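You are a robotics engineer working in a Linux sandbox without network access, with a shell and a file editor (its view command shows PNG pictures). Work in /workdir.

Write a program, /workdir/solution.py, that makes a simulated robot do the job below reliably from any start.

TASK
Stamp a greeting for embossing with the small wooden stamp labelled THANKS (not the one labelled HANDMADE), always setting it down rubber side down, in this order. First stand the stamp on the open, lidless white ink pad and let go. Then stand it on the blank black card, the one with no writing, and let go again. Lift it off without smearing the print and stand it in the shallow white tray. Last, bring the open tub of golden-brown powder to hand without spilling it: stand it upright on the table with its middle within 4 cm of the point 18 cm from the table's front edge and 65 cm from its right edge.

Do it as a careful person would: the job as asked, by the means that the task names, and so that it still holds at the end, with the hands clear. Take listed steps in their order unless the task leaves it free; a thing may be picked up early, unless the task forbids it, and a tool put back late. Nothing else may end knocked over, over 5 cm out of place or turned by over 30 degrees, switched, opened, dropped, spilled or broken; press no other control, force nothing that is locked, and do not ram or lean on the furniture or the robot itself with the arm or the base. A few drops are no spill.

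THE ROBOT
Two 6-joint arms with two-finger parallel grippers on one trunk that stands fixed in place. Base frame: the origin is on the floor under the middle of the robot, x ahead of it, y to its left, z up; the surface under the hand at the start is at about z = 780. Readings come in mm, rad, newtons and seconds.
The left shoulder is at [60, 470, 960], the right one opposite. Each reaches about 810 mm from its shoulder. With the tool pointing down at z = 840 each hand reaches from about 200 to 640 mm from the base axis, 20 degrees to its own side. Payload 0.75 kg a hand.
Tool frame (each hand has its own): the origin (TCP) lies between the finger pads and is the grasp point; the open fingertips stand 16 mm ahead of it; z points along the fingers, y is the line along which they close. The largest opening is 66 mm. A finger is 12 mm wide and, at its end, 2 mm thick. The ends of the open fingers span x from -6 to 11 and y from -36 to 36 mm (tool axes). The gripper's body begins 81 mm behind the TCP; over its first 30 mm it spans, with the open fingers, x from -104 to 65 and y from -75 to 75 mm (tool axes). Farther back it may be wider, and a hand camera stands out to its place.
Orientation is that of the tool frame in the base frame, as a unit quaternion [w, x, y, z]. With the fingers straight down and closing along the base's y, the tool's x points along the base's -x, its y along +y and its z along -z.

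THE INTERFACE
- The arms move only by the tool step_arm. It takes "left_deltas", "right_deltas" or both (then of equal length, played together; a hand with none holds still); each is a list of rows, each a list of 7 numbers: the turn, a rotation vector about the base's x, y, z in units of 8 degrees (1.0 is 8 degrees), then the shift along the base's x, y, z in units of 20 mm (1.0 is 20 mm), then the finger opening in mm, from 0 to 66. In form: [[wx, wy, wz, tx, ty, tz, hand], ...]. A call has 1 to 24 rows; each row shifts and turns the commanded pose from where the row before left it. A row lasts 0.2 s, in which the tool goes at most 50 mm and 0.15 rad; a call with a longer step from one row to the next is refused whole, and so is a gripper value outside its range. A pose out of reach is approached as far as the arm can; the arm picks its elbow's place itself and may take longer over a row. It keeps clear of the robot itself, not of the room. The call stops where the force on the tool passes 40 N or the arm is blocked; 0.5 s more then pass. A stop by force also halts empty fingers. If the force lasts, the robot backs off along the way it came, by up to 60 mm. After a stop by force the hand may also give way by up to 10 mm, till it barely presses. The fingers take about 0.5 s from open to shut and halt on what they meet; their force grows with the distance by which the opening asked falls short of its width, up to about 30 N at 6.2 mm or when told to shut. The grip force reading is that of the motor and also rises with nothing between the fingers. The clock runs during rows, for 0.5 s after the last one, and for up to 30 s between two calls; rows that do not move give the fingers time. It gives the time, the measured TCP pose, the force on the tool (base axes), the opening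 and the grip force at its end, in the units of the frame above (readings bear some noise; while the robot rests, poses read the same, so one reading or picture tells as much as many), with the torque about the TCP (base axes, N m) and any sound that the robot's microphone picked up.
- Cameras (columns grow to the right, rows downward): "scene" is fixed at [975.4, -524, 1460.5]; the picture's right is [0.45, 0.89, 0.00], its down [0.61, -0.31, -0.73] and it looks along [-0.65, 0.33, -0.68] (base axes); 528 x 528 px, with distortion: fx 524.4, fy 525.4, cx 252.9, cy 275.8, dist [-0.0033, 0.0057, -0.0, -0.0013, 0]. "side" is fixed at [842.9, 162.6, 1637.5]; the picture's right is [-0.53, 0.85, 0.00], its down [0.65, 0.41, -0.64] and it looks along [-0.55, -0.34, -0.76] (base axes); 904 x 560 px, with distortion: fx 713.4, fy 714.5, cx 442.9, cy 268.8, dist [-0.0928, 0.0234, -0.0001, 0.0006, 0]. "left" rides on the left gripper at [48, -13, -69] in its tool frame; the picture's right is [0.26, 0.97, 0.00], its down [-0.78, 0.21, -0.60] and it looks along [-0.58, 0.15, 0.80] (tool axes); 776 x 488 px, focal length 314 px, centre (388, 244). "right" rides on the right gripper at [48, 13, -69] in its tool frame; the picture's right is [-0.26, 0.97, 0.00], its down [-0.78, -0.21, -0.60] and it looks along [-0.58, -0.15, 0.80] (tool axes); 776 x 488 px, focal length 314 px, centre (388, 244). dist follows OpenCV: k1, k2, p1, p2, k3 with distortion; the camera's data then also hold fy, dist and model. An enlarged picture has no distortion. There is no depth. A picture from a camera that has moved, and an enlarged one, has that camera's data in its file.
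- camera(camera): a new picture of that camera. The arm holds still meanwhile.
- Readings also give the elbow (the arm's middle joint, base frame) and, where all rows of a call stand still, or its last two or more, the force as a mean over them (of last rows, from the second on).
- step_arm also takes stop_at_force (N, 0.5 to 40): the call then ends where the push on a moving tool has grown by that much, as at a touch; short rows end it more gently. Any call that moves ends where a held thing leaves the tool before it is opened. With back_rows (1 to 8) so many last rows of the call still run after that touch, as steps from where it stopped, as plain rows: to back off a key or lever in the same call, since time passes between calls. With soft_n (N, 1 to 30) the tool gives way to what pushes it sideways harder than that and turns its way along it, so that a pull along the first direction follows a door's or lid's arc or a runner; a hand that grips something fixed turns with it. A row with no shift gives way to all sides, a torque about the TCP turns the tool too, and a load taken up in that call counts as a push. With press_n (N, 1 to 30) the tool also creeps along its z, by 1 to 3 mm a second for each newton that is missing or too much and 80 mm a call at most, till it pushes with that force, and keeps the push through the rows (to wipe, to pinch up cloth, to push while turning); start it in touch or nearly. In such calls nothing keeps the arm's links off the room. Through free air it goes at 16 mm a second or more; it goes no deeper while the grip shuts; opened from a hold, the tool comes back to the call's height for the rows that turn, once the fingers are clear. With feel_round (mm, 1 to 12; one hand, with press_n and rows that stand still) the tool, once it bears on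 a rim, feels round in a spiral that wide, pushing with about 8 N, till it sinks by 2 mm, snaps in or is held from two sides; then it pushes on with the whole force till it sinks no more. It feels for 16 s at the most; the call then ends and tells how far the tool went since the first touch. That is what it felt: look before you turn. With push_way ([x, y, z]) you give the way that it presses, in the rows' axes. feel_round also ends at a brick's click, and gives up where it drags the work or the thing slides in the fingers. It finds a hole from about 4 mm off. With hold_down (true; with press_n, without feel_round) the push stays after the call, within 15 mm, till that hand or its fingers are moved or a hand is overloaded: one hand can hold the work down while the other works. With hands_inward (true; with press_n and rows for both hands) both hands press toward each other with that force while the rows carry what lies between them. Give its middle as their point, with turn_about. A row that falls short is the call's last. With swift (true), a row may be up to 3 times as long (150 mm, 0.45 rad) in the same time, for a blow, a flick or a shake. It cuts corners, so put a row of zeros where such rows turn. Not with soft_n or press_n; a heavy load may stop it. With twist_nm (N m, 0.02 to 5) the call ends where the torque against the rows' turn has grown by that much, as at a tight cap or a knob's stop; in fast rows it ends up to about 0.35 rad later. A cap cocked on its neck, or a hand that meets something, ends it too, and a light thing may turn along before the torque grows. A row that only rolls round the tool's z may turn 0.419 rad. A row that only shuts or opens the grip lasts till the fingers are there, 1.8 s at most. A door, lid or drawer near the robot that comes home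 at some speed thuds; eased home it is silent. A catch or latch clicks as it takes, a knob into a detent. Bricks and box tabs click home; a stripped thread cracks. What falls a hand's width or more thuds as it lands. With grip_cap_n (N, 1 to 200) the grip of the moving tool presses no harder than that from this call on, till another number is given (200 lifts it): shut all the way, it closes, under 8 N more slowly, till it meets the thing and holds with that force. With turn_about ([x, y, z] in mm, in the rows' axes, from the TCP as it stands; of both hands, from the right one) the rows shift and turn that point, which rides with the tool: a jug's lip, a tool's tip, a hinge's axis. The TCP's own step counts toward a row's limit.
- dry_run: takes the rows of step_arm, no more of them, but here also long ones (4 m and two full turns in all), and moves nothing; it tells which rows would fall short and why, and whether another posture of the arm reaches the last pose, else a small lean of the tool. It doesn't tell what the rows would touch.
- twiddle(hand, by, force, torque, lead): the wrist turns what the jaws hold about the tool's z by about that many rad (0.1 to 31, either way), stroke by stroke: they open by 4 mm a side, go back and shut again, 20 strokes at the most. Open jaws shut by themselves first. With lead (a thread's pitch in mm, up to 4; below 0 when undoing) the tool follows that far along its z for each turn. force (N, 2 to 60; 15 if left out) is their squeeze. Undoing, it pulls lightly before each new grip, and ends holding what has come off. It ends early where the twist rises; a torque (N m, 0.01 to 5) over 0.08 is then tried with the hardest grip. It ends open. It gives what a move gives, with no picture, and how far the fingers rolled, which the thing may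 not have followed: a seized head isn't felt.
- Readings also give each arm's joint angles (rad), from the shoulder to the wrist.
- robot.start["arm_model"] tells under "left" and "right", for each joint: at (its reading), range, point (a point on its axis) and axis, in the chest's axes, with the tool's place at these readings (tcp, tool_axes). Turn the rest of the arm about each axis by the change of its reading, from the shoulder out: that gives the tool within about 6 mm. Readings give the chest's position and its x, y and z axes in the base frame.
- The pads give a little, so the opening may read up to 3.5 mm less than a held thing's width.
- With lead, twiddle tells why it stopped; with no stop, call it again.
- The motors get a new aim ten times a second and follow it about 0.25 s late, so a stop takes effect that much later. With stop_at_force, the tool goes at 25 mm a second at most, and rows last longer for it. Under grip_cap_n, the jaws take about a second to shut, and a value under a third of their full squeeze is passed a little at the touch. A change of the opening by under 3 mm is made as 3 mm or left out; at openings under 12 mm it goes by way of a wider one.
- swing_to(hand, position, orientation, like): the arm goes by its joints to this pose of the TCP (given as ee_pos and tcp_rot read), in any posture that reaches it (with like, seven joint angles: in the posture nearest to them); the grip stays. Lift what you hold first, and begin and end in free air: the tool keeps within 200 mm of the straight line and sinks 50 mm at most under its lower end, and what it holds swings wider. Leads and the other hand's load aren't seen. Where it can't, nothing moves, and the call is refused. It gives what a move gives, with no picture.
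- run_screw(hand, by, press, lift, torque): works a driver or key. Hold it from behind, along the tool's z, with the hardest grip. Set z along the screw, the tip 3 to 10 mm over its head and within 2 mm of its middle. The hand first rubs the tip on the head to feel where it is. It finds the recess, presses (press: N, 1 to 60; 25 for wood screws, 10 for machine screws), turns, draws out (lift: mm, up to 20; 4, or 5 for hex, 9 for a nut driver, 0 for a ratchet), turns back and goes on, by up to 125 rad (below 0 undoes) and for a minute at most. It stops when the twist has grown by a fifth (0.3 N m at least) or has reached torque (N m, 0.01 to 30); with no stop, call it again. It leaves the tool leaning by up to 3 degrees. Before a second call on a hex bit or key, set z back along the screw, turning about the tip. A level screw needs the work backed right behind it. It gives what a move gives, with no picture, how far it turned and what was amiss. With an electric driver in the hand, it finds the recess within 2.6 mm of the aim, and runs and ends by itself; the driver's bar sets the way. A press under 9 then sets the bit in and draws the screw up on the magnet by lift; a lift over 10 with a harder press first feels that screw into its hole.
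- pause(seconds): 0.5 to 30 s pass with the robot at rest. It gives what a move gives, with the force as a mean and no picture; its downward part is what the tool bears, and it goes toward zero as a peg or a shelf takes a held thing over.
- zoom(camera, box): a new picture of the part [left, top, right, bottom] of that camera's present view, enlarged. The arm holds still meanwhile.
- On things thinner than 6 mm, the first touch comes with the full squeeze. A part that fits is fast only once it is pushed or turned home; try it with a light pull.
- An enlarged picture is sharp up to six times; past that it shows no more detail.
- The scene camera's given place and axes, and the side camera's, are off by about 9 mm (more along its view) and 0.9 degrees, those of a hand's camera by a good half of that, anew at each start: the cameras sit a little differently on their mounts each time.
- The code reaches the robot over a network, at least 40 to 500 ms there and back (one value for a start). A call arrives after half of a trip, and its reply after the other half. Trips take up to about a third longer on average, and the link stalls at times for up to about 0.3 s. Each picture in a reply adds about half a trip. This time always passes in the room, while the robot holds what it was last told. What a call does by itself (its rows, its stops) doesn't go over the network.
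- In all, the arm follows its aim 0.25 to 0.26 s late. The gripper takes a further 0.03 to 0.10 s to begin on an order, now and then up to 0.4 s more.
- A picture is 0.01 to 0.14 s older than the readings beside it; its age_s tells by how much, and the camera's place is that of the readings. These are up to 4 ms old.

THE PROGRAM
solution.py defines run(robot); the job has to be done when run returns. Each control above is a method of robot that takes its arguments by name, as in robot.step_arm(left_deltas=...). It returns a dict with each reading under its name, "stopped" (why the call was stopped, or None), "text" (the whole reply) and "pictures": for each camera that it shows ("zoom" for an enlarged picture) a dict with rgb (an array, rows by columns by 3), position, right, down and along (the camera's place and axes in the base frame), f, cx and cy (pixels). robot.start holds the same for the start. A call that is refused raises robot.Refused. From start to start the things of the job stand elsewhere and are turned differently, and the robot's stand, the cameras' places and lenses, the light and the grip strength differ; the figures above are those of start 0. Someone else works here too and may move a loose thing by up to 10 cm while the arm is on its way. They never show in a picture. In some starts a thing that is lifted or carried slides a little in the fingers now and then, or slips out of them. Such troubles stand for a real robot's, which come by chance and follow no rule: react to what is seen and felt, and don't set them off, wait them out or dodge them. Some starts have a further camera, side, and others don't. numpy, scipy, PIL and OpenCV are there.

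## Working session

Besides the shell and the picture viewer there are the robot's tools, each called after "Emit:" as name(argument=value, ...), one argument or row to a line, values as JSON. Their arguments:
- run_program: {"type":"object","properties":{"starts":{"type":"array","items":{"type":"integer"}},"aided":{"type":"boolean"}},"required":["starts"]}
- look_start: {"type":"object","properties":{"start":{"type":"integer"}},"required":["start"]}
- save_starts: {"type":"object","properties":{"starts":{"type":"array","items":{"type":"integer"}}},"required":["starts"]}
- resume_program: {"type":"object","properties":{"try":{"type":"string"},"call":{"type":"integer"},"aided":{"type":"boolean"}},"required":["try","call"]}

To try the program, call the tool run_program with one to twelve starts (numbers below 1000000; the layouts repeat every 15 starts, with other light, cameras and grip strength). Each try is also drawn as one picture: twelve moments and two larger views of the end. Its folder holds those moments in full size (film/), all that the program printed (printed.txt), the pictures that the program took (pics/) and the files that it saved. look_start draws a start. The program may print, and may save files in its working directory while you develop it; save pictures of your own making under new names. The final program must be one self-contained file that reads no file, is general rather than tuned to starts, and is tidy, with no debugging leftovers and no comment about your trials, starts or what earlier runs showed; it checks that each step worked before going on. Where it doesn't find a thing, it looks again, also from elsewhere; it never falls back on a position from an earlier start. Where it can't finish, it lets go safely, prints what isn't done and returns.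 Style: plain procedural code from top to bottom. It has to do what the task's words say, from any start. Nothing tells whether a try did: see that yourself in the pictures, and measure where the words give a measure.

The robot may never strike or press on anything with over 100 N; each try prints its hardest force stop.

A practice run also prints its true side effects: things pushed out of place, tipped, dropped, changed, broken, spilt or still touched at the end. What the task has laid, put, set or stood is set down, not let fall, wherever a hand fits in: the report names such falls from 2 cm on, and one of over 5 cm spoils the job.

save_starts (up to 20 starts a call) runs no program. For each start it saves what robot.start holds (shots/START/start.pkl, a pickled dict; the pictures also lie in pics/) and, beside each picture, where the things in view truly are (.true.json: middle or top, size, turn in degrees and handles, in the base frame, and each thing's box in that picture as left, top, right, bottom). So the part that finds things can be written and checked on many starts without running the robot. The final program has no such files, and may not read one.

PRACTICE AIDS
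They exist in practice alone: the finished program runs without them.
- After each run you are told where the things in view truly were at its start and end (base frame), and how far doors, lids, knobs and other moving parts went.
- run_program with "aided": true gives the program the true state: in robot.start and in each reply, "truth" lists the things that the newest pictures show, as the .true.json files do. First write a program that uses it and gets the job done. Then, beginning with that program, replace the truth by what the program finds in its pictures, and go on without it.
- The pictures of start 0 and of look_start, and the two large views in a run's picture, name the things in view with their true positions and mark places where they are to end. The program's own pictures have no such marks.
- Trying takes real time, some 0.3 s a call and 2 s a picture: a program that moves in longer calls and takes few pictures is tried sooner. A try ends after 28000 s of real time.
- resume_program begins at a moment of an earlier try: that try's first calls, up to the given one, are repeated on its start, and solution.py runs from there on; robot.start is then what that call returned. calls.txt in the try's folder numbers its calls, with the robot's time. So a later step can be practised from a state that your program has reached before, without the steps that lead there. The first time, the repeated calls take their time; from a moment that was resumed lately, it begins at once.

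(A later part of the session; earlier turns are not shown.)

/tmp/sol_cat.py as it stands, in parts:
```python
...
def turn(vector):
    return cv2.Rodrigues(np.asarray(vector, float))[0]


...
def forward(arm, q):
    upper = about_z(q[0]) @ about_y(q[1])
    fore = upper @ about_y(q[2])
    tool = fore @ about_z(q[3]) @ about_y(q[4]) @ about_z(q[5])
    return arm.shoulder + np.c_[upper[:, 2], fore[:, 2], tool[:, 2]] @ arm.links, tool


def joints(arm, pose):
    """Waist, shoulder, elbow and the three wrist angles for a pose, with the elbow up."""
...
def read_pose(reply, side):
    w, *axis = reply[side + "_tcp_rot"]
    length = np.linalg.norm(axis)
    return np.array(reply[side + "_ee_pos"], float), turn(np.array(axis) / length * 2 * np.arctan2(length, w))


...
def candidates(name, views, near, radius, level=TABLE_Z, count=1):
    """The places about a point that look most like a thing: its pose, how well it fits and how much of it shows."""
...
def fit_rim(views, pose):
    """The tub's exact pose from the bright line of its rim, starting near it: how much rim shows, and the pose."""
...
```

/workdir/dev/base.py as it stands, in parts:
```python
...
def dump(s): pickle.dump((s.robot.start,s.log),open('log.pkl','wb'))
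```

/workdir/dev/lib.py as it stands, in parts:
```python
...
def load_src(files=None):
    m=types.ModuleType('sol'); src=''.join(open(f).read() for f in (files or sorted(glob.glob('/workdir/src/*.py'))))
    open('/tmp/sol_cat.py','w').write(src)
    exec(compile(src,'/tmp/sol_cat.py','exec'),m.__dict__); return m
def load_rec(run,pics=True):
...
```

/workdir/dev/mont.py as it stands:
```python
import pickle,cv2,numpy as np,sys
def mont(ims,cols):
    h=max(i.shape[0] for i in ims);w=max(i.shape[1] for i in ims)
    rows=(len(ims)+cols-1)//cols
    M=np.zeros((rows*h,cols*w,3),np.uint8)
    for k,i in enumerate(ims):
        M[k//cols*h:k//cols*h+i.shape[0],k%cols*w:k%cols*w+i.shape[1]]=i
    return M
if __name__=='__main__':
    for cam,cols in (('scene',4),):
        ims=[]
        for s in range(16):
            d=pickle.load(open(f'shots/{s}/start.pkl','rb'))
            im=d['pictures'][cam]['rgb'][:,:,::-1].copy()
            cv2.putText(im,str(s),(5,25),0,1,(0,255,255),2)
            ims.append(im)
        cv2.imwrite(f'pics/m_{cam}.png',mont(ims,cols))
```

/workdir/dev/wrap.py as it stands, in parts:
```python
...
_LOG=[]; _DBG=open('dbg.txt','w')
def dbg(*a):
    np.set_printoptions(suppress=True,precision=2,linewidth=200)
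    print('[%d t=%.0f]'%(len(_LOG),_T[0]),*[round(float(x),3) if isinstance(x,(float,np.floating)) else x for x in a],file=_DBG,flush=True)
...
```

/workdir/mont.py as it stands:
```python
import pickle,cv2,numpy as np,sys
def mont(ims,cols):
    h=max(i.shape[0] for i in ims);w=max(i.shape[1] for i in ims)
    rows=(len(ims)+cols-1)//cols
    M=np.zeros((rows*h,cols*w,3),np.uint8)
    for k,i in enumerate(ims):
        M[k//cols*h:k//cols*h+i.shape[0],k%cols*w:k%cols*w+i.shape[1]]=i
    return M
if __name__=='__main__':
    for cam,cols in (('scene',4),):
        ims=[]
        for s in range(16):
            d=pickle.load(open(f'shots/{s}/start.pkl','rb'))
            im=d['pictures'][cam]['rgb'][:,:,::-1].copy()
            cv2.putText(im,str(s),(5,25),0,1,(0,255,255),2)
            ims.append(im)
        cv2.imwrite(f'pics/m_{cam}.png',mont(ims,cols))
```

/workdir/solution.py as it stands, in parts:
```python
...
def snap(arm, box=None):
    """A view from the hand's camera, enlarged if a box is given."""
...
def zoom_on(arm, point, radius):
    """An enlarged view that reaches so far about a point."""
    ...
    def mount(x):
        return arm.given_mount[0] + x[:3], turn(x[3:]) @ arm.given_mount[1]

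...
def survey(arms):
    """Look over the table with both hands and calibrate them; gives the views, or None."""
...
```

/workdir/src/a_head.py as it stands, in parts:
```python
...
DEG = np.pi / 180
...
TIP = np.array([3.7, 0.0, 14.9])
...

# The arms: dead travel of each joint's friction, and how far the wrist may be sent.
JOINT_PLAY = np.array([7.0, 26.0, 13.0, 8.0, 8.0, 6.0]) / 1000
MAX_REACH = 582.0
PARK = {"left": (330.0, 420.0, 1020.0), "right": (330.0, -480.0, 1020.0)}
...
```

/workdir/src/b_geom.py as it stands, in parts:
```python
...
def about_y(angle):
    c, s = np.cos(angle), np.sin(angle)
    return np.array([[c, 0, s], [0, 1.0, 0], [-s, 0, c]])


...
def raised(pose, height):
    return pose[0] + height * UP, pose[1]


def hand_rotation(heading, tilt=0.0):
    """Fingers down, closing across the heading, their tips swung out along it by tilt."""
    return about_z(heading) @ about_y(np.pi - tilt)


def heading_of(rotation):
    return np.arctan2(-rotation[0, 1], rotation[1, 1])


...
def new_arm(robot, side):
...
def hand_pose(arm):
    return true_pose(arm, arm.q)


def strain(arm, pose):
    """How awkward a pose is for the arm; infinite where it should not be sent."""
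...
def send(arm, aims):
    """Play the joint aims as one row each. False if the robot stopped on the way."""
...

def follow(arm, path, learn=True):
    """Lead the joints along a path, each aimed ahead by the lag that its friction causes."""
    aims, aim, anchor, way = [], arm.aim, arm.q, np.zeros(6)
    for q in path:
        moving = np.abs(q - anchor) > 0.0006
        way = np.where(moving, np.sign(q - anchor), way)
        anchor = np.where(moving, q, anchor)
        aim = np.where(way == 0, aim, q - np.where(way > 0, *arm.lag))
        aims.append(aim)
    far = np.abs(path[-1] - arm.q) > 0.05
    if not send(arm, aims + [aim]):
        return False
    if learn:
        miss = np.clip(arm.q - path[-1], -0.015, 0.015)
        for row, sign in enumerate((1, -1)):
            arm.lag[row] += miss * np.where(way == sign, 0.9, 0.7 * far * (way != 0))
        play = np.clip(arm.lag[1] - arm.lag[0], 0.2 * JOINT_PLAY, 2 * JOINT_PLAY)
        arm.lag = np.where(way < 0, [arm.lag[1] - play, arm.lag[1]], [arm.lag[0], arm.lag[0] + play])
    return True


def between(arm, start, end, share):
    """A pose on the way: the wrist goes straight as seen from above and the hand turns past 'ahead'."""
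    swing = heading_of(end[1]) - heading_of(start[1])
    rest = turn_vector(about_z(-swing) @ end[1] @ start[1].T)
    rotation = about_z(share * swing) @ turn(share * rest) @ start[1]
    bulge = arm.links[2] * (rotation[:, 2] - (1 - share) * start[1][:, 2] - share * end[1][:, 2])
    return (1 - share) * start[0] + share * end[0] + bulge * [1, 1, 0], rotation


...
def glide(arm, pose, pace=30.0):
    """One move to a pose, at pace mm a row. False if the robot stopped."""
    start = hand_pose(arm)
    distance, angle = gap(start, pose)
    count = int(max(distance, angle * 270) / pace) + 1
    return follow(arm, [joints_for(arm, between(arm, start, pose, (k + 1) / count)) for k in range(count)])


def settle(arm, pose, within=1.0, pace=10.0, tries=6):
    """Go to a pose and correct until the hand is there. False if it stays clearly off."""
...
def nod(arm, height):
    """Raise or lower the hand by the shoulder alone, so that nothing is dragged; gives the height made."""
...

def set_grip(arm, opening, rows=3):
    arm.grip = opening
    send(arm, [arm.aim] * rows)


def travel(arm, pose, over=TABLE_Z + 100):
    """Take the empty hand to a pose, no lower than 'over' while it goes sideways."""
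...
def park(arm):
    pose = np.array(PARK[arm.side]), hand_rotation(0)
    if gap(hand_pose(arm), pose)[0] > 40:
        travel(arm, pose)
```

```bash
cd /workdir && python3 - <<'EOF'
s=open('src/b_geom.py').read()
a=s.index('def follow('); b=s.index('def between(')
s=s[:a]+'''def follow(arm, path, learn=True):
    """Lead the joints along a path, each aimed ahead by the lag that its friction causes."""
    aims, aim, anchor, way = [], arm.aim, arm.q, np.zeros(6)
    for q in path:
        moving = np.abs(q - anchor) > JOINT_STEP
        way = np.where(moving, np.sign(q - anchor), way)
        anchor = np.where(moving, q, anchor)
        aim = np.where(way == 0, aim, q - np.where(way > 0, *arm.lag))
        aims.append(aim)
    if not send(arm, aims + [aim]):
        return False
    if learn:
        arm.lag += 0.7 * np.clip(arm.q - path[-1], -0.015, 0.015) * (way != 0) * np.where([way > 0, way < 0], 1, 0.5)
        play = np.clip(arm.lag[1] - arm.lag[0], 0.5 * JOINT_PLAY, 1.6 * JOINT_PLAY)
        arm.lag = np.where(way < 0, [arm.lag[1] - play, arm.lag[1]], [arm.lag[0], arm.lag[0] + play])
    return True


'''+s[b:]
s=s.replace('''def hand_rotation(''','''def backed(pose, distance):
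    return pose[0] - distance * pose[1][:, 2], pose[1]


def hand_rotation(''')
s=s.replace('''def set_grip(arm, opening, rows=3):
    arm.grip = opening
    send(arm, [arm.aim] * rows)
''','''def relax(arm):
    """Aim the joints where they are, so that the hand pushes on nothing."""
    send(arm, [arm.q - arm.lag.mean(axis=0)])


def set_grip(arm, *openings):
    for arm.grip in openings:
        send(arm, [arm.aim])
''')
s+='''

def viewpoint(arm, point, distance):
    """The easiest pose from which the hand's camera has a point in clear view at this distance."""
    sight = about_y(-(20 if arm.load is None else 11) * DEG) @ [0, -arm.mount[0][1] / 120, 1]
    bearing, now = np.arctan2(*(point - arm.shoulder)[1::-1]), heading_of(hand_pose(arm)[1])
    best = np.inf, None
    for heading in bearing + np.arange(-40, 41, 20) * DEG:
        for tilt in np.arange(-30, 41, 10) * DEG:
            rotation = hand_rotation(heading, tilt)
            pose = point - rotation @ (arm.mount[0] + distance * sight), rotation
            cost = strain(arm, pose) + 4 * (tilt + 5 * DEG) ** 2 + 0.3 * abs(heading - now)
            best = min(best, (cost, pose), key=lambda option: option[0])
    return best
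'''
open('src/b_geom.py','w').write(s)
s=open('src/a_head.py').read()
s=s.replace('''MAX_REACH = 582.0''','''JOINT_STEP = np.array([0.8, 1.0, 1.5, 2.5, 2.5, 3.0]) / 1000
MAX_REACH = 582.0''').replace("dead travel of each joint's friction, and how far","dead travel of each joint's friction, its least step, and how far")
open('src/a_head.py','w').write(s)
EOF
cat > dev/t3.py <<'EOF'
def tr(*names):
    for n in names:
        t=_TRUTH.get(n,{}); dbg('   T',n,*[t.get(k) for k in('centre','yaw','tilt','now') if k in t])
def run(robot):
    arms=[new_arm(robot,'right'),new_arm(robot,'left')]
    views=survey(arms); a=arms[0]; park(arms[1])
    for x in arms: dbg(x.side,x.offsets[:6]/DEG,x.offsets[6:],x.mount[0]-x.given_mount[0])
    _pk.dump([(x.offsets,x.mount,x.wood) for x in arms],open('cal.pkl','wb'))
    tub,fit,sh=candidates('tub',views,np.array([550,-100.]),(300,450))[0]; dbg('tub',tub[0],fit,sh)
    def TR(): tr('champagne powder tub','left clip','right clip')
    for kind,depth,opening in (('short',8,24),('short',13,24),('long',7,15),('off',8,20)):
        a.load=None; set_grip(a,66)
        travel(a,viewpoint(a,tub[0],170)[1]); v=zoom_on(a,tub[0],90)
        tub=candidates('tub',[v],tub[0],40)[0][0]; s,tub=fit_rim([v],tub); dbg(kind,depth,'rim',s,tub[0],heading_of(tub[1])/DEG); TR()
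        opts=[]
        for sx in(1,-1):
          for hd in(0,np.pi):
            for tilt in (0,10,20,28):
              for off in ((33,-33) if kind=='off' else (0,)):
                p=[sx*50,0,-depth] if kind=='short' else [off,sx*33.5,-depth]
                R=tub[1]@hand_rotation(hd+(np.pi/2 if kind=='short' else 0),tilt*DEG)
                pose=tub[0]+tub[1]@p-R@TIP,R
                opts.append((strain(a,pose)+tilt/20+abs(heading_of(R))*.3,pose,tilt))
        c,pose,tilt=min(opts,key=lambda o:o[0]); dbg('plan',c,pose[0],heading_of(pose[1])/DEG,tilt)
        travel(a,raised(pose,40)); set_grip(a,opening); settle(a,raised(pose,16)); settle(a,pose); v=snap(a); dbg('err',hand_pose(a)[0]-pose[0]); 
        set_grip(a,12,6,0,0); snap(a); dbg('closed',a.width,_LOG[-2][2]['right_finger_force']); TR()
        glide(a,raised(pose,25),6); snap(a); robot.camera(camera='scene'); dbg('lifted',a.width,hand_pose(a)[0]-pose[0]); TR()
        glide(a,(pose[0]+[-70,-50,25],pose[1]),12); glide(a,raised(pose,25),12); snap(a); dbg('moved',a.width); TR()
        glide(a,pose,5); dbg('nod',nod(a,-3)); relax(a); snap(a); TR(); set_grip(a,opening,opening); glide(a,raised(pose,40),10); snap(a); dbg('released'); TR()
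EOF
cat src/*.py dev/t3.py dev/wrap.py > solution.py; python3 -c "import ast;ast.parse(open('/workdir/solution.py').read())"
```

```text
(no output)
```

Emit:
run_program(
  starts=[1],
  aided=true,
)

```text
start 1: the program ran to its end; ended at 237 s after 188 calls; force stops 0; side effects: none; picture: runs/007_start1/film.png
truly, at the start (base frame, mm): thanks wood stamp middle [438.0, -215.0, 793.0], turned 27.0 degrees; clear ink pad middle [312.0, -153.0, 787.0], turned -86.0 degrees; blank black card middle [350.0, -20.0, 780.0], its own corners [[315.0, 19.0, 780.0], [319.0, -63.0, 780.0], [385.0, -59.0, 780.0], [381.0, 23.0, 780.0]], 100% lying open; powder catch tray middle [332.0, 186.0, 791.0], turned 155.0 degrees; champagne powder tub middle [547.0, -239.0, 807.0], turned 116.0 degrees; table front strip top [325.0, -150.0, 780.0], turned -90.0 degrees; left clip middle [569.0, -285.0, 822.0], turned to 62.0 degrees (shut 0.0, open 95.0); powder spoon middle [500.0, -535.0, 787.0], turned 82.0 degrees; right clip middle [524.0, -192.0, 816.0], turned to 96.0 degrees (shut 0.0, open 95.0); heat tool switch middle [576.0, -654.0, 835.0], slid to 0.0 (shut 0.0, open 8.0); heat tool middle [575.0, -651.0, 805.0], turned -82.0 degrees; big dandelion stamp middle [579.0, 69.0, 788.0], turned -90.0 degrees; love stamp middle [568.0, 127.0, 788.0], turned -90.0 degrees; clear ink lid middle [700.0, -530.0, 787.0], turned -90.0 degrees; second dandelion stamp middle [580.0, 88.0, 788.0], turned -90.0 degrees; hello stamp middle [589.0, 141.0, 788.0], turned -90.0 degrees
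truly, at the end (base frame, mm): thanks wood stamp middle [438.0, -215.0, 793.0], turned 27.0 degrees; clear ink pad middle [312.0, -153.0, 787.0], turned -86.0 degrees; blank black card middle [350.0, -20.0, 780.0], its own corners [[315.0, 19.0, 780.0], [319.0, -63.0, 780.0], [385.0, -59.0, 780.0], [381.0, 23.0, 780.0]], 100% lying open; powder catch tray middle [332.0, 186.0, 791.0], turned 155.0 degrees; champagne powder tub middle [553.0, -235.0, 807.0], turned 116.0 degrees; table front strip top [325.0, -150.0, 780.0], turned -90.0 degrees; right clip middle [530.0, -188.0, 815.0], turned to 100.9 degrees (shut 0.0, open 95.0); left clip middle [575.0, -281.0, 822.0], turned to 62.1 degrees (shut 0.0, open 95.0); dandelion seed stamp middle [568.0, 56.0, 788.0], turned -90.0 degrees; black birthday card middle [781.0, -130.0, 786.0], its own corners [[731.0, -112.0, 786.0], [774.0, -182.0, 786.0], [830.0, -147.0, 786.0], [787.0, -77.0, 786.0]], 100% lying open; powder spoon middle [500.0, -535.0, 787.0], turned 82.0 degrees; big dandelion stamp middle [579.0, 69.0, 788.0], turned -90.0 degrees; flower mug sticker middle [692.0, 18.0, 788.0], turned -90.0 degrees; kraft gift tag middle [510.0, 465.0, 780.0], its own corners [[485.0, 491.0, 780.0], [490.0, 421.0, 780.0], [536.0, 425.0, 780.0], [531.0, 495.0, 780.0]], 100% lying open; blank cream card middle [515.0, 350.0, 780.0], its own corners [[485.0, 397.0, 780.0], [479.0, 307.0, 780.0], [545.0, 303.0, 780.0], [551.0, 393.0, 780.0]], 100% lying open; second dandelion stamp middle [580.0, 88.0, 788.0], turned -90.0 degrees
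truly, parts that move: left clip turns from 0 (shut) to 95 (open) degrees: 62 at the start, 62 to 62.1 on the way, 62.1 at the end; right clip turns from 0 (shut) to 95 (open) degrees: 96 at the start, 96 to 100.9 on the way, 100.9 at the end; heat tool switch slides from 0 (shut) to 8 (open) mm: 0 at the start, 0 to 0 on the way, 0 at the end
```

```bash
cd /workdir && cat runs/007_start1/dbg.txt; ls runs/007_start1/pics | grep png | tail -32 | tr '\n' ' '
```

```text
[41 t=77] right [-0.63  0.25  0.21  1.21  1.09  1.4 ] [ 4.4  -0.55  2.02] [0.83 0.25 7.31]
[41 t=77] left [-0.82  0.43 -0.28  1.55 -2.41 -1.17] [-4.4   0.55  0.14] [0.85 5.71 0.31]
[41 t=77] tub [ 550. -240.  822.] 0.869 1.0
[44 t=82] short 8 rim 0.882 [ 547.  -240.5  826.5] 25.5
[44 t=82]    T champagne powder tub [547.0, -239.0, 807.0] 116.0 0
[44 t=82]    T left clip [569.0, -285.0, 822.0] 62.0
[44 t=82]    T right clip [524.0, -192.0, 816.0] 96.0
[44 t=82] plan 0.338 [ 503.46 -265.37  833.4 ] -64.5 0
[59 t=100] err [ 0.44 -0.48 -0.86]
[64 t=104] closed 7.8 20.7
[64 t=104]    T champagne powder tub [548.0, -239.0, 807.0] 116.0 0
[64 t=104]    T left clip [570.0, -284.0, 822.0] 62.0
[64 t=104]    T right clip [525.0, -191.0, 816.0] 96.0
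[67 t=106] lifted 7.8 [-2.37 -0.15 17.43]
[67 t=106]    T champagne powder tub [544.0, -239.0, 821.0] 116.0 6
[67 t=106]    T left clip [567.0, -284.0, 836.0] 62.0
[67 t=106]    T right clip [522.0, -191.0, 829.0] 96.0
[70 t=112] moved 7.8
[70 t=112]    T champagne powder tub [547.0, -239.0, 830.0] 116.0 5
[70 t=112]    T left clip [570.0, -284.0, 845.0] 62.0
[70 t=112]    T right clip [525.0, -191.0, 839.0] 96.0
[72 t=115] nod -0.1
[74 t=116]    T champagne powder tub [548.0, -237.0, 808.0] 116.0 1
[74 t=116]    T left clip [570.0, -282.0, 823.0] 62.0
[74 t=116]    T right clip [525.0, -189.0, 817.0] 96.0
[78 t=119] released
[78 t=119]    T champagne powder tub [548.0, -237.0, 807.0] 116.0 0
[78 t=119]    T left clip [570.0, -282.0, 822.0] 62.0
[78 t=119]    T right clip [525.0, -189.0, 816.0] 96.0
[81 t=124] short 13 rim 0.891 [ 548.  -238.   826.5] 25.5
[81 t=124]    T champagne powder tub [548.0, -237.0, 807.0] 116.0 0
[81 t=124]    T left clip [570.0, -282.0, 822.0] 62.0
[81 t=124]    T right clip [525.0, -189.0, 816.0] 96.0
[81 t=124] plan 0.338 [ 504.46 -262.87  828.4 ] -64.5 0
[96 t=142] err [0.17 1.41 1.64]
[101 t=146] closed 8.5 14.3
[101 t=146]    T champagne powder tub [548.0, -237.0, 807.0] 116.0 0
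[101 t=146]    T left clip [570.0, -282.0, 822.0] 62.0
[101 t=146]    T right clip [525.0, -189.0, 816.0] 96.0
[104 t=148] lifted 8.4 [-0.69  0.13 20.58]
[104 t=148]    T champagne powder tub [547.0, -238.0, 822.0] 116.0 6
[104 t=148]    T left clip [570.0, -283.0, 837.0] 62.0
[104 t=148]    T right clip [525.0, -190.0, 831.0] 96.0
[107 t=153] moved 8.4
[107 t=153]    T champagne powder tub [546.0, -238.0, 825.0] 116.0 6
[107 t=153]    T left clip [570.0, -283.0, 839.0] 62.0
[107 t=153]    T right clip [524.0, -190.0, 834.0] 96.0
[109 t=156] nod -2.593
[111 t=157]    T champagne powder tub [549.0, -236.0, 807.0] 116.0 0
[111 t=157]    T left clip [571.0, -282.0, 822.0] 62.0
[111 t=157]    T right clip [526.0, -189.0, 816.0] 96.0
[115 t=161] released
[115 t=161]    T champagne powder tub [549.0, -236.0, 807.0] 116.0 0
[115 t=161]    T left clip [571.0, -282.0, 822.0] 62.0
[115 t=161]    T right clip [526.0, -189.0, 816.0] 96.0
[119 t=166] long 7 rim 0.871 [ 549.  -237.5  826.5] 25.5
[119 t=166]    T champagne powder tub [549.0, -236.0, 807.0] 116.0 0
[119 t=166]    T left clip [571.0, -282.0, 822.0] 62.0
[119 t=166]    T right clip [526.0, -189.0, 816.0] 96.0
[119 t=166] plan 0.143 [ 566.76 -266.14  834.4 ] 25.5 0
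[134 t=183] err [-0.54 -0.14 -1.34]
[139 t=187] closed 2.2 21.5
[139 t=187]    T champagne powder tub [550.0, -236.0, 809.0] 116.0 3
[139 t=187]    T left clip [572.0, -281.0, 827.0] 62.0
[139 t=187]    T right clip [527.0, -188.0, 814.0] 96.0
[142 t=189] lifted 2.1 [-2.16 -1.77 20.99]
[142 t=189]    T champagne powder tub [549.0, -241.0, 825.0] 116.0 7
[142 t=189]    T left clip [570.0, -284.0, 846.0] 62.0
[142 t=189]    T right clip [526.0, -192.0, 828.0] 96.0
[145 t=194] moved 2.0
[145 t=194]    T champagne powder tub [549.0, -240.0, 826.0] 116.0 7
[145 t=194]    T left clip [570.0, -284.0, 848.0] 62.0
[145 t=194]    T right clip [526.0, -192.0, 828.0] 96.0
[147 t=197] nod -2.112
[149 t=198]    T champagne powder tub [553.0, -237.0, 809.0] 116.0 5
[149 t=198]    T left clip [574.0, -281.0, 829.0] 62.0
[149 t=198]    T right clip [530.0, -189.0, 814.0] 96.0
[153 t=201] released
[153 t=201]    T champagne powder tub [553.0, -238.0, 807.0] 116.0 0
[153 t=201]    T left clip [576.0, -283.0, 822.0] 62.1
[153 t=201]    T right clip [530.0, -190.0, 816.0] 96.0
[156 t=204] off 8 rim 0.88 [ 553.5 -239.5  826.5] 25.5
[156 t=204]    T champagne powder tub [553.0, -238.0, 807.0] 116.0 0
[156 t=204]    T left clip [576.0, -283.0, 822.0] 62.1
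[156 t=204]    T right clip [530.0, -190.0, 816.0] 96.0
[156 t=204] plan 0.134 [ 512.63 -221.88  833.4 ] 25.5 0
[169 t=218] err [-0.78 -0.23  0.45]
[174 t=222] closed 2.8 20.7
[174 t=222]    T champagne powder tub [553.0, -238.0, 808.0] 115.0 2
[174 t=222]    T left clip [574.0, -284.0, 821.0] 62.1
[174 t=222]    T right clip [531.0, -190.0, 818.0] 100.9
[177 t=224] lifted 2.2 [-3.03 -2.03 19.94]
[177 t=224]    T champagne powder tub [548.0, -237.0, 822.0] 115.0 7
[177 t=224]    T left clip [570.0, -285.0, 831.0] 62.1
[177 t=224]    T right clip [526.0, -191.0, 836.0] 100.9
[180 t=229] moved 2.0
[180 t=229]    T champagne powder tub [549.0, -235.0, 824.0] 115.0 9
[180 t=229]    T left clip [572.0, -282.0, 833.0] 62.1
[180 t=229]    T right clip [528.0, -189.0, 838.0] 100.9
[182 t=232] nod -1.698
[184 t=233]    T champagne powder tub [553.0, -235.0, 807.0] 116.0 1
[184 t=233]    T left clip [575.0, -281.0, 822.0] 62.1
[184 t=233]    T right clip [530.0, -188.0, 816.0] 100.9
[188 t=237] released
[188 t=237]    T champagne powder tub [553.0, -235.0, 807.0] 116.0 0
[188 t=237]    T left clip [575.0, -281.0, 822.0] 62.1
[188 t=237]    T right clip [530.0, -188.0, 815.0] 100.9
[188 t=237] real time 403.627 cpu 30.496
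054_zoom.png 072_right.png 078_right.png 080_right.png 081_scene.png 084_right.png 089_right.png 093_right.png 097_zoom.png 114_right.png 120_right.png 122_right.png 123_scene.png 126_right.png 131_right.png 135_right.png 140_zoom.png 156_right.png 162_right.png 164_right.png 165_scene.png 168_right.png 172_right.png 177_right.png 180_zoom.png 194_right.png 200_right.png 202_right.png 203_scene.png 206_right.png 210_right.png 215_right.png 
```

```bash
cd /workdir && python3 - <<'EOF'
import sys; sys.path.insert(0,'dev')
from mont import *
from lib import *
fs=['054_zoom','072_right','078_right','084_right','156_right','162_right','168_right','194_right','206_right']
cv2.imwrite('pics/v.png',cv2.resize(mont([cv2.imread('runs/007_start1/pics/%s.png'%f) for f in fs],3),None,fx=.8,fy=.8,interpolation=cv2.INTER_AREA))
S=load_src(); st,log=load_rec('runs/007_start1',False)
rb=types.SimpleNamespace(start=st); a=S.new_arm(rb,'right'); cmd=S.forward(a,a.aim)
for i,(n,k,r) in enumerate(log):
    if n=='step_arm' and 'right_deltas' in k:
        for row in k['right_deltas']: cmd=cmd[0]+np.array(row[3:6])*20,S.turn(np.array(row[:3])*8*S.DEG)@cmd[1]
        q=S.joints(a,S.read_pose(r,'right')); c=S.joints(a,cmd)
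        if 44<=i<60 or 81<=i<97: print(i,len(k['right_deltas']),r['right_ee_pos'],'dq',((q-q0)*1000).round(1),'dc',((c-c0)*1000).round(1),'lag',((q-c)*1000).round(1))
        q0,c0=q,c
EOF
```

```text
44 12 [502.9, -261.8, 866.9] dq [ -22.4 -102.   345.2   -7.  -222.  1194.3] dc [ -31.4 -146.7  376.    10.2 -250.7 1190.3] lag [  7.6  32.4  -8.  -15.5  18.7   3.9]
45 1 [503.3, -262.6, 866.9] dq [-0.2 -3.   5.4 -4.4 -7.2 10.5] dc [0. 0. 0. 0. 0. 0.] lag [  7.4  29.3  -2.6 -19.9  11.5  14.4]
46 3 [503.2, -261.6, 851.7] dq [ -1.8  11.2  35.6   9.2 -64.8  -5.6] dc [ -3.1  50.   38.    9.6 -72.   -6.6] lag [  8.6  -9.5  -5.  -20.3  18.7  15.5]
47 2 [503.5, -261.6, 848.6] dq [ -3.5   2.6   6.7   8.6 -14.   -7. ] dc [-1.6  1.   0.   6.2 -3.7 -7.1] lag [  6.8  -7.9   1.7 -17.9   8.4  15.6]
48 2 [502.3, -260.4, 851.3] dq [ 3.7 -0.3 -9.5 -1.  18.7 -3.4] dc [  8.7 -27.4 -16.3  -0.   15.8  -2.2] lag [  1.8  19.2   8.5 -18.9  11.3  14.4]
49 2 [501.7, -262.7, 847.4] dq [ -4.2   0.   14.4   1.2 -16.2  -4.4] dc [ -8.8   0.   18.8   0.  -13.3   0. ] lag [  6.4  19.2   4.1 -17.7   8.5  10. ]
50 2 [502.7, -259.0, 850.9] dq [  7.6  -0.4 -12.   -4.5   7.7  11.1] dc [  7.6  -0.  -19.3   0.    8.4   7.7] lag [  6.4  18.8  11.5 -22.3   7.8  13.4]
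51 2 [503.3, -260.8, 850.1] dq [-3.9  0.4  2.2  0.1 -2.8 -5.6] dc [-8.5  0.  12.9  0.2  0.  -9.9] lag [ 11.   19.2   0.8 -22.4   5.1  17.7]
52 3 [504.2, -261.1, 835.8] dq [ -1.1  22.4  12.8  -1.2 -38.    4.8] dc [ -1.4  51.3  14.3   3.2 -44.7   0. ] lag [ 11.4  -9.6  -0.6 -26.8  11.8  22.5]
53 2 [504.2, -261.5, 835.2] dq [ -3.7   0.4   1.5   8.4  -2.1 -10.4] dc [-0.7  1.2  0.   4.  -0.  -0.6] lag [  8.3 -10.5   0.9 -22.4   9.7  12.7]
54 2 [503.5, -262.5, 833.6] dq [ 1.5  1.1  4.1 -7.8 -2.3  8. ] dc [  6.4   1.    0.  -13.7   0.    7.3] lag [  3.4 -10.4   5.  -16.4   7.4  13.4]
55 2 [503.0, -259.2, 833.6] dq [ 2.7  0.9 -1.7 10.7 -2.6 -0.7] dc [  0.9   0.  -11.   13.7   3.8  -5.3] lag [  5.3  -9.5  14.3 -19.4   1.   18. ]
56 2 [503.6, -262.2, 833.7] dq [-2.9  0.2 -0.8 -8.7  5.1 -0.5] dc [ -5.4   0.   -1.8 -12.    4.6   0. ] lag [  7.7  -9.2  15.3 -16.1   1.5  17.5]
57 2 [503.3, -261.7, 833.7] dq [ 1.   1.5 -2.8  0.7  4.1  0.6] dc [ 4.9  0.  -1.3  9.2  0.   0. ] lag [  3.8  -7.7  13.8 -24.7   5.6  18.1]
59 1 [503.4, -261.7, 833.6] dq [-0.1  0.4 -0.4  0.  -0.  -0.1] dc [0. 0. 0. 0. 0. 0.] lag [  3.7  -7.3  13.3 -24.7   5.5  18. ]
81 13 [505.3, -258.6, 882.6] dq [ -10.2  -96.7  317.7  -32.9 -205.5 1222. ] dc [ -23.9 -143.2  348.9  -14.5 -235.  1210.3] lag [ 12.4  31.   -2.4 -21.4  10.1  14.2]
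82 2 [505.1, -260.5, 869.0] dq [ -6.9  14.7  22.8   9.3 -36.6  -0.5] dc [ -2.3  53.9  22.9  11.6 -37.7  -6.4] lag [  7.8  -8.2  -2.5 -23.7  11.2  20.1]
83 1 [505.3, -260.7, 868.2] dq [-0.5  1.4  0.5 -0.  -1.9 -0.5] dc [0. 0. 0. 0. 0. 0.] lag [  7.3  -6.9  -2.  -23.7   9.3  19.6]
84 4 [502.2, -256.1, 845.8] dq [ 11.   26.6  34.6  -0.3 -65.5   0.8] dc [ 10.9  32.4  28.6   0.  -63.8  -3.1] lag [  7.4 -12.6   4.  -24.    7.5  23.4]
85 2 [507.2, -257.5, 846.6] dq [ -7.1   6.5 -14.4   0.2   0.6 -10. ] dc [-10.7   2.4 -22.7  -0.    0.   -3.3] lag [ 11.1  -8.6  12.3 -23.7   8.1  16.7]
86 2 [505.3, -258.6, 845.0] dq [-0.8 -1.   7.6  1.2 -1.   3.2] dc [  0.  -42.4  22.    0.   -0.    8. ] lag [ 10.3  32.9  -2.1 -22.5   7.1  11.8]
87 2 [502.4, -258.5, 845.4] dq [ 3.  -1.4  0.9 -0.4 12.2  3. ] dc [ 6.  -1.4 -0.  -0.  13.6  0. ] lag [  7.2  32.8  -1.2 -23.    5.7  14.9]
88 2 [504.4, -257.9, 845.9] dq [ -0.2  -2.1   2.3  -1.6 -12.8   3.4] dc [ -6.5   0.    0.   -0.  -15.3   0. ] lag [ 13.6  30.7   1.1 -24.6   8.2  18.3]
89 3 [504.3, -261.6, 826.8] dq [ -7.7  27.3  21.8   2.2 -45.3  -6.1] dc [ -1.3  66.2  14.6   0.  -36.7  -3.5] lag [  7.2  -8.3   8.3 -22.3  -0.5  15.7]
90 2 [504.5, -259.6, 828.2] dq [ 3.5  0.8 -6.9  0.   6.  -1.1] dc [  7.9   0.  -19.7   0.   10.9   0. ] lag [  2.8  -7.4  21.1 -22.3  -5.3  14.7]
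91 2 [506.1, -258.6, 832.9] dq [  0.2  -0.2 -17.4   0.9  20.4  -0.6] dc [  1.7 -41.3  -2.2  -0.    2.5   0. ] lag [  1.3  33.7   5.9 -21.4  12.5  14.1]
92 2 [505.2, -258.2, 832.3] dq [  1.3  -8.   17.2   0.3 -20.8   1.5] dc [  1.5  -0.   18.8   0.  -14.5   5.7] lag [  1.1  25.7   4.2 -21.1   6.2   9.9]
93 2 [504.5, -257.2, 832.2] dq [ 2.9  0.6 -0.7 -1.3  1.8  1.8] dc [ 0.6 40.8 -9.8 -0.   6.8  0. ] lag [  3.5 -14.5  13.4 -22.5   1.2  11.7]
94 2 [504.5, -257.1, 831.3] dq [-0.5  2.3 -0.8  1.8 -0.3  4.8] dc [-6.4  4.5 -1.5  0.  -0.   0. ] lag [  9.4 -16.8  14.1 -20.6   0.9  16.6]
96 1 [503.9, -257.5, 829.2] dq [-0.4  2.9  2.6  0.7 -2.7 -0.7] dc [0. 0. 0. 0. 0. 0.] lag [  8.9 -13.9  16.6 -20.   -1.8  15.9]
```

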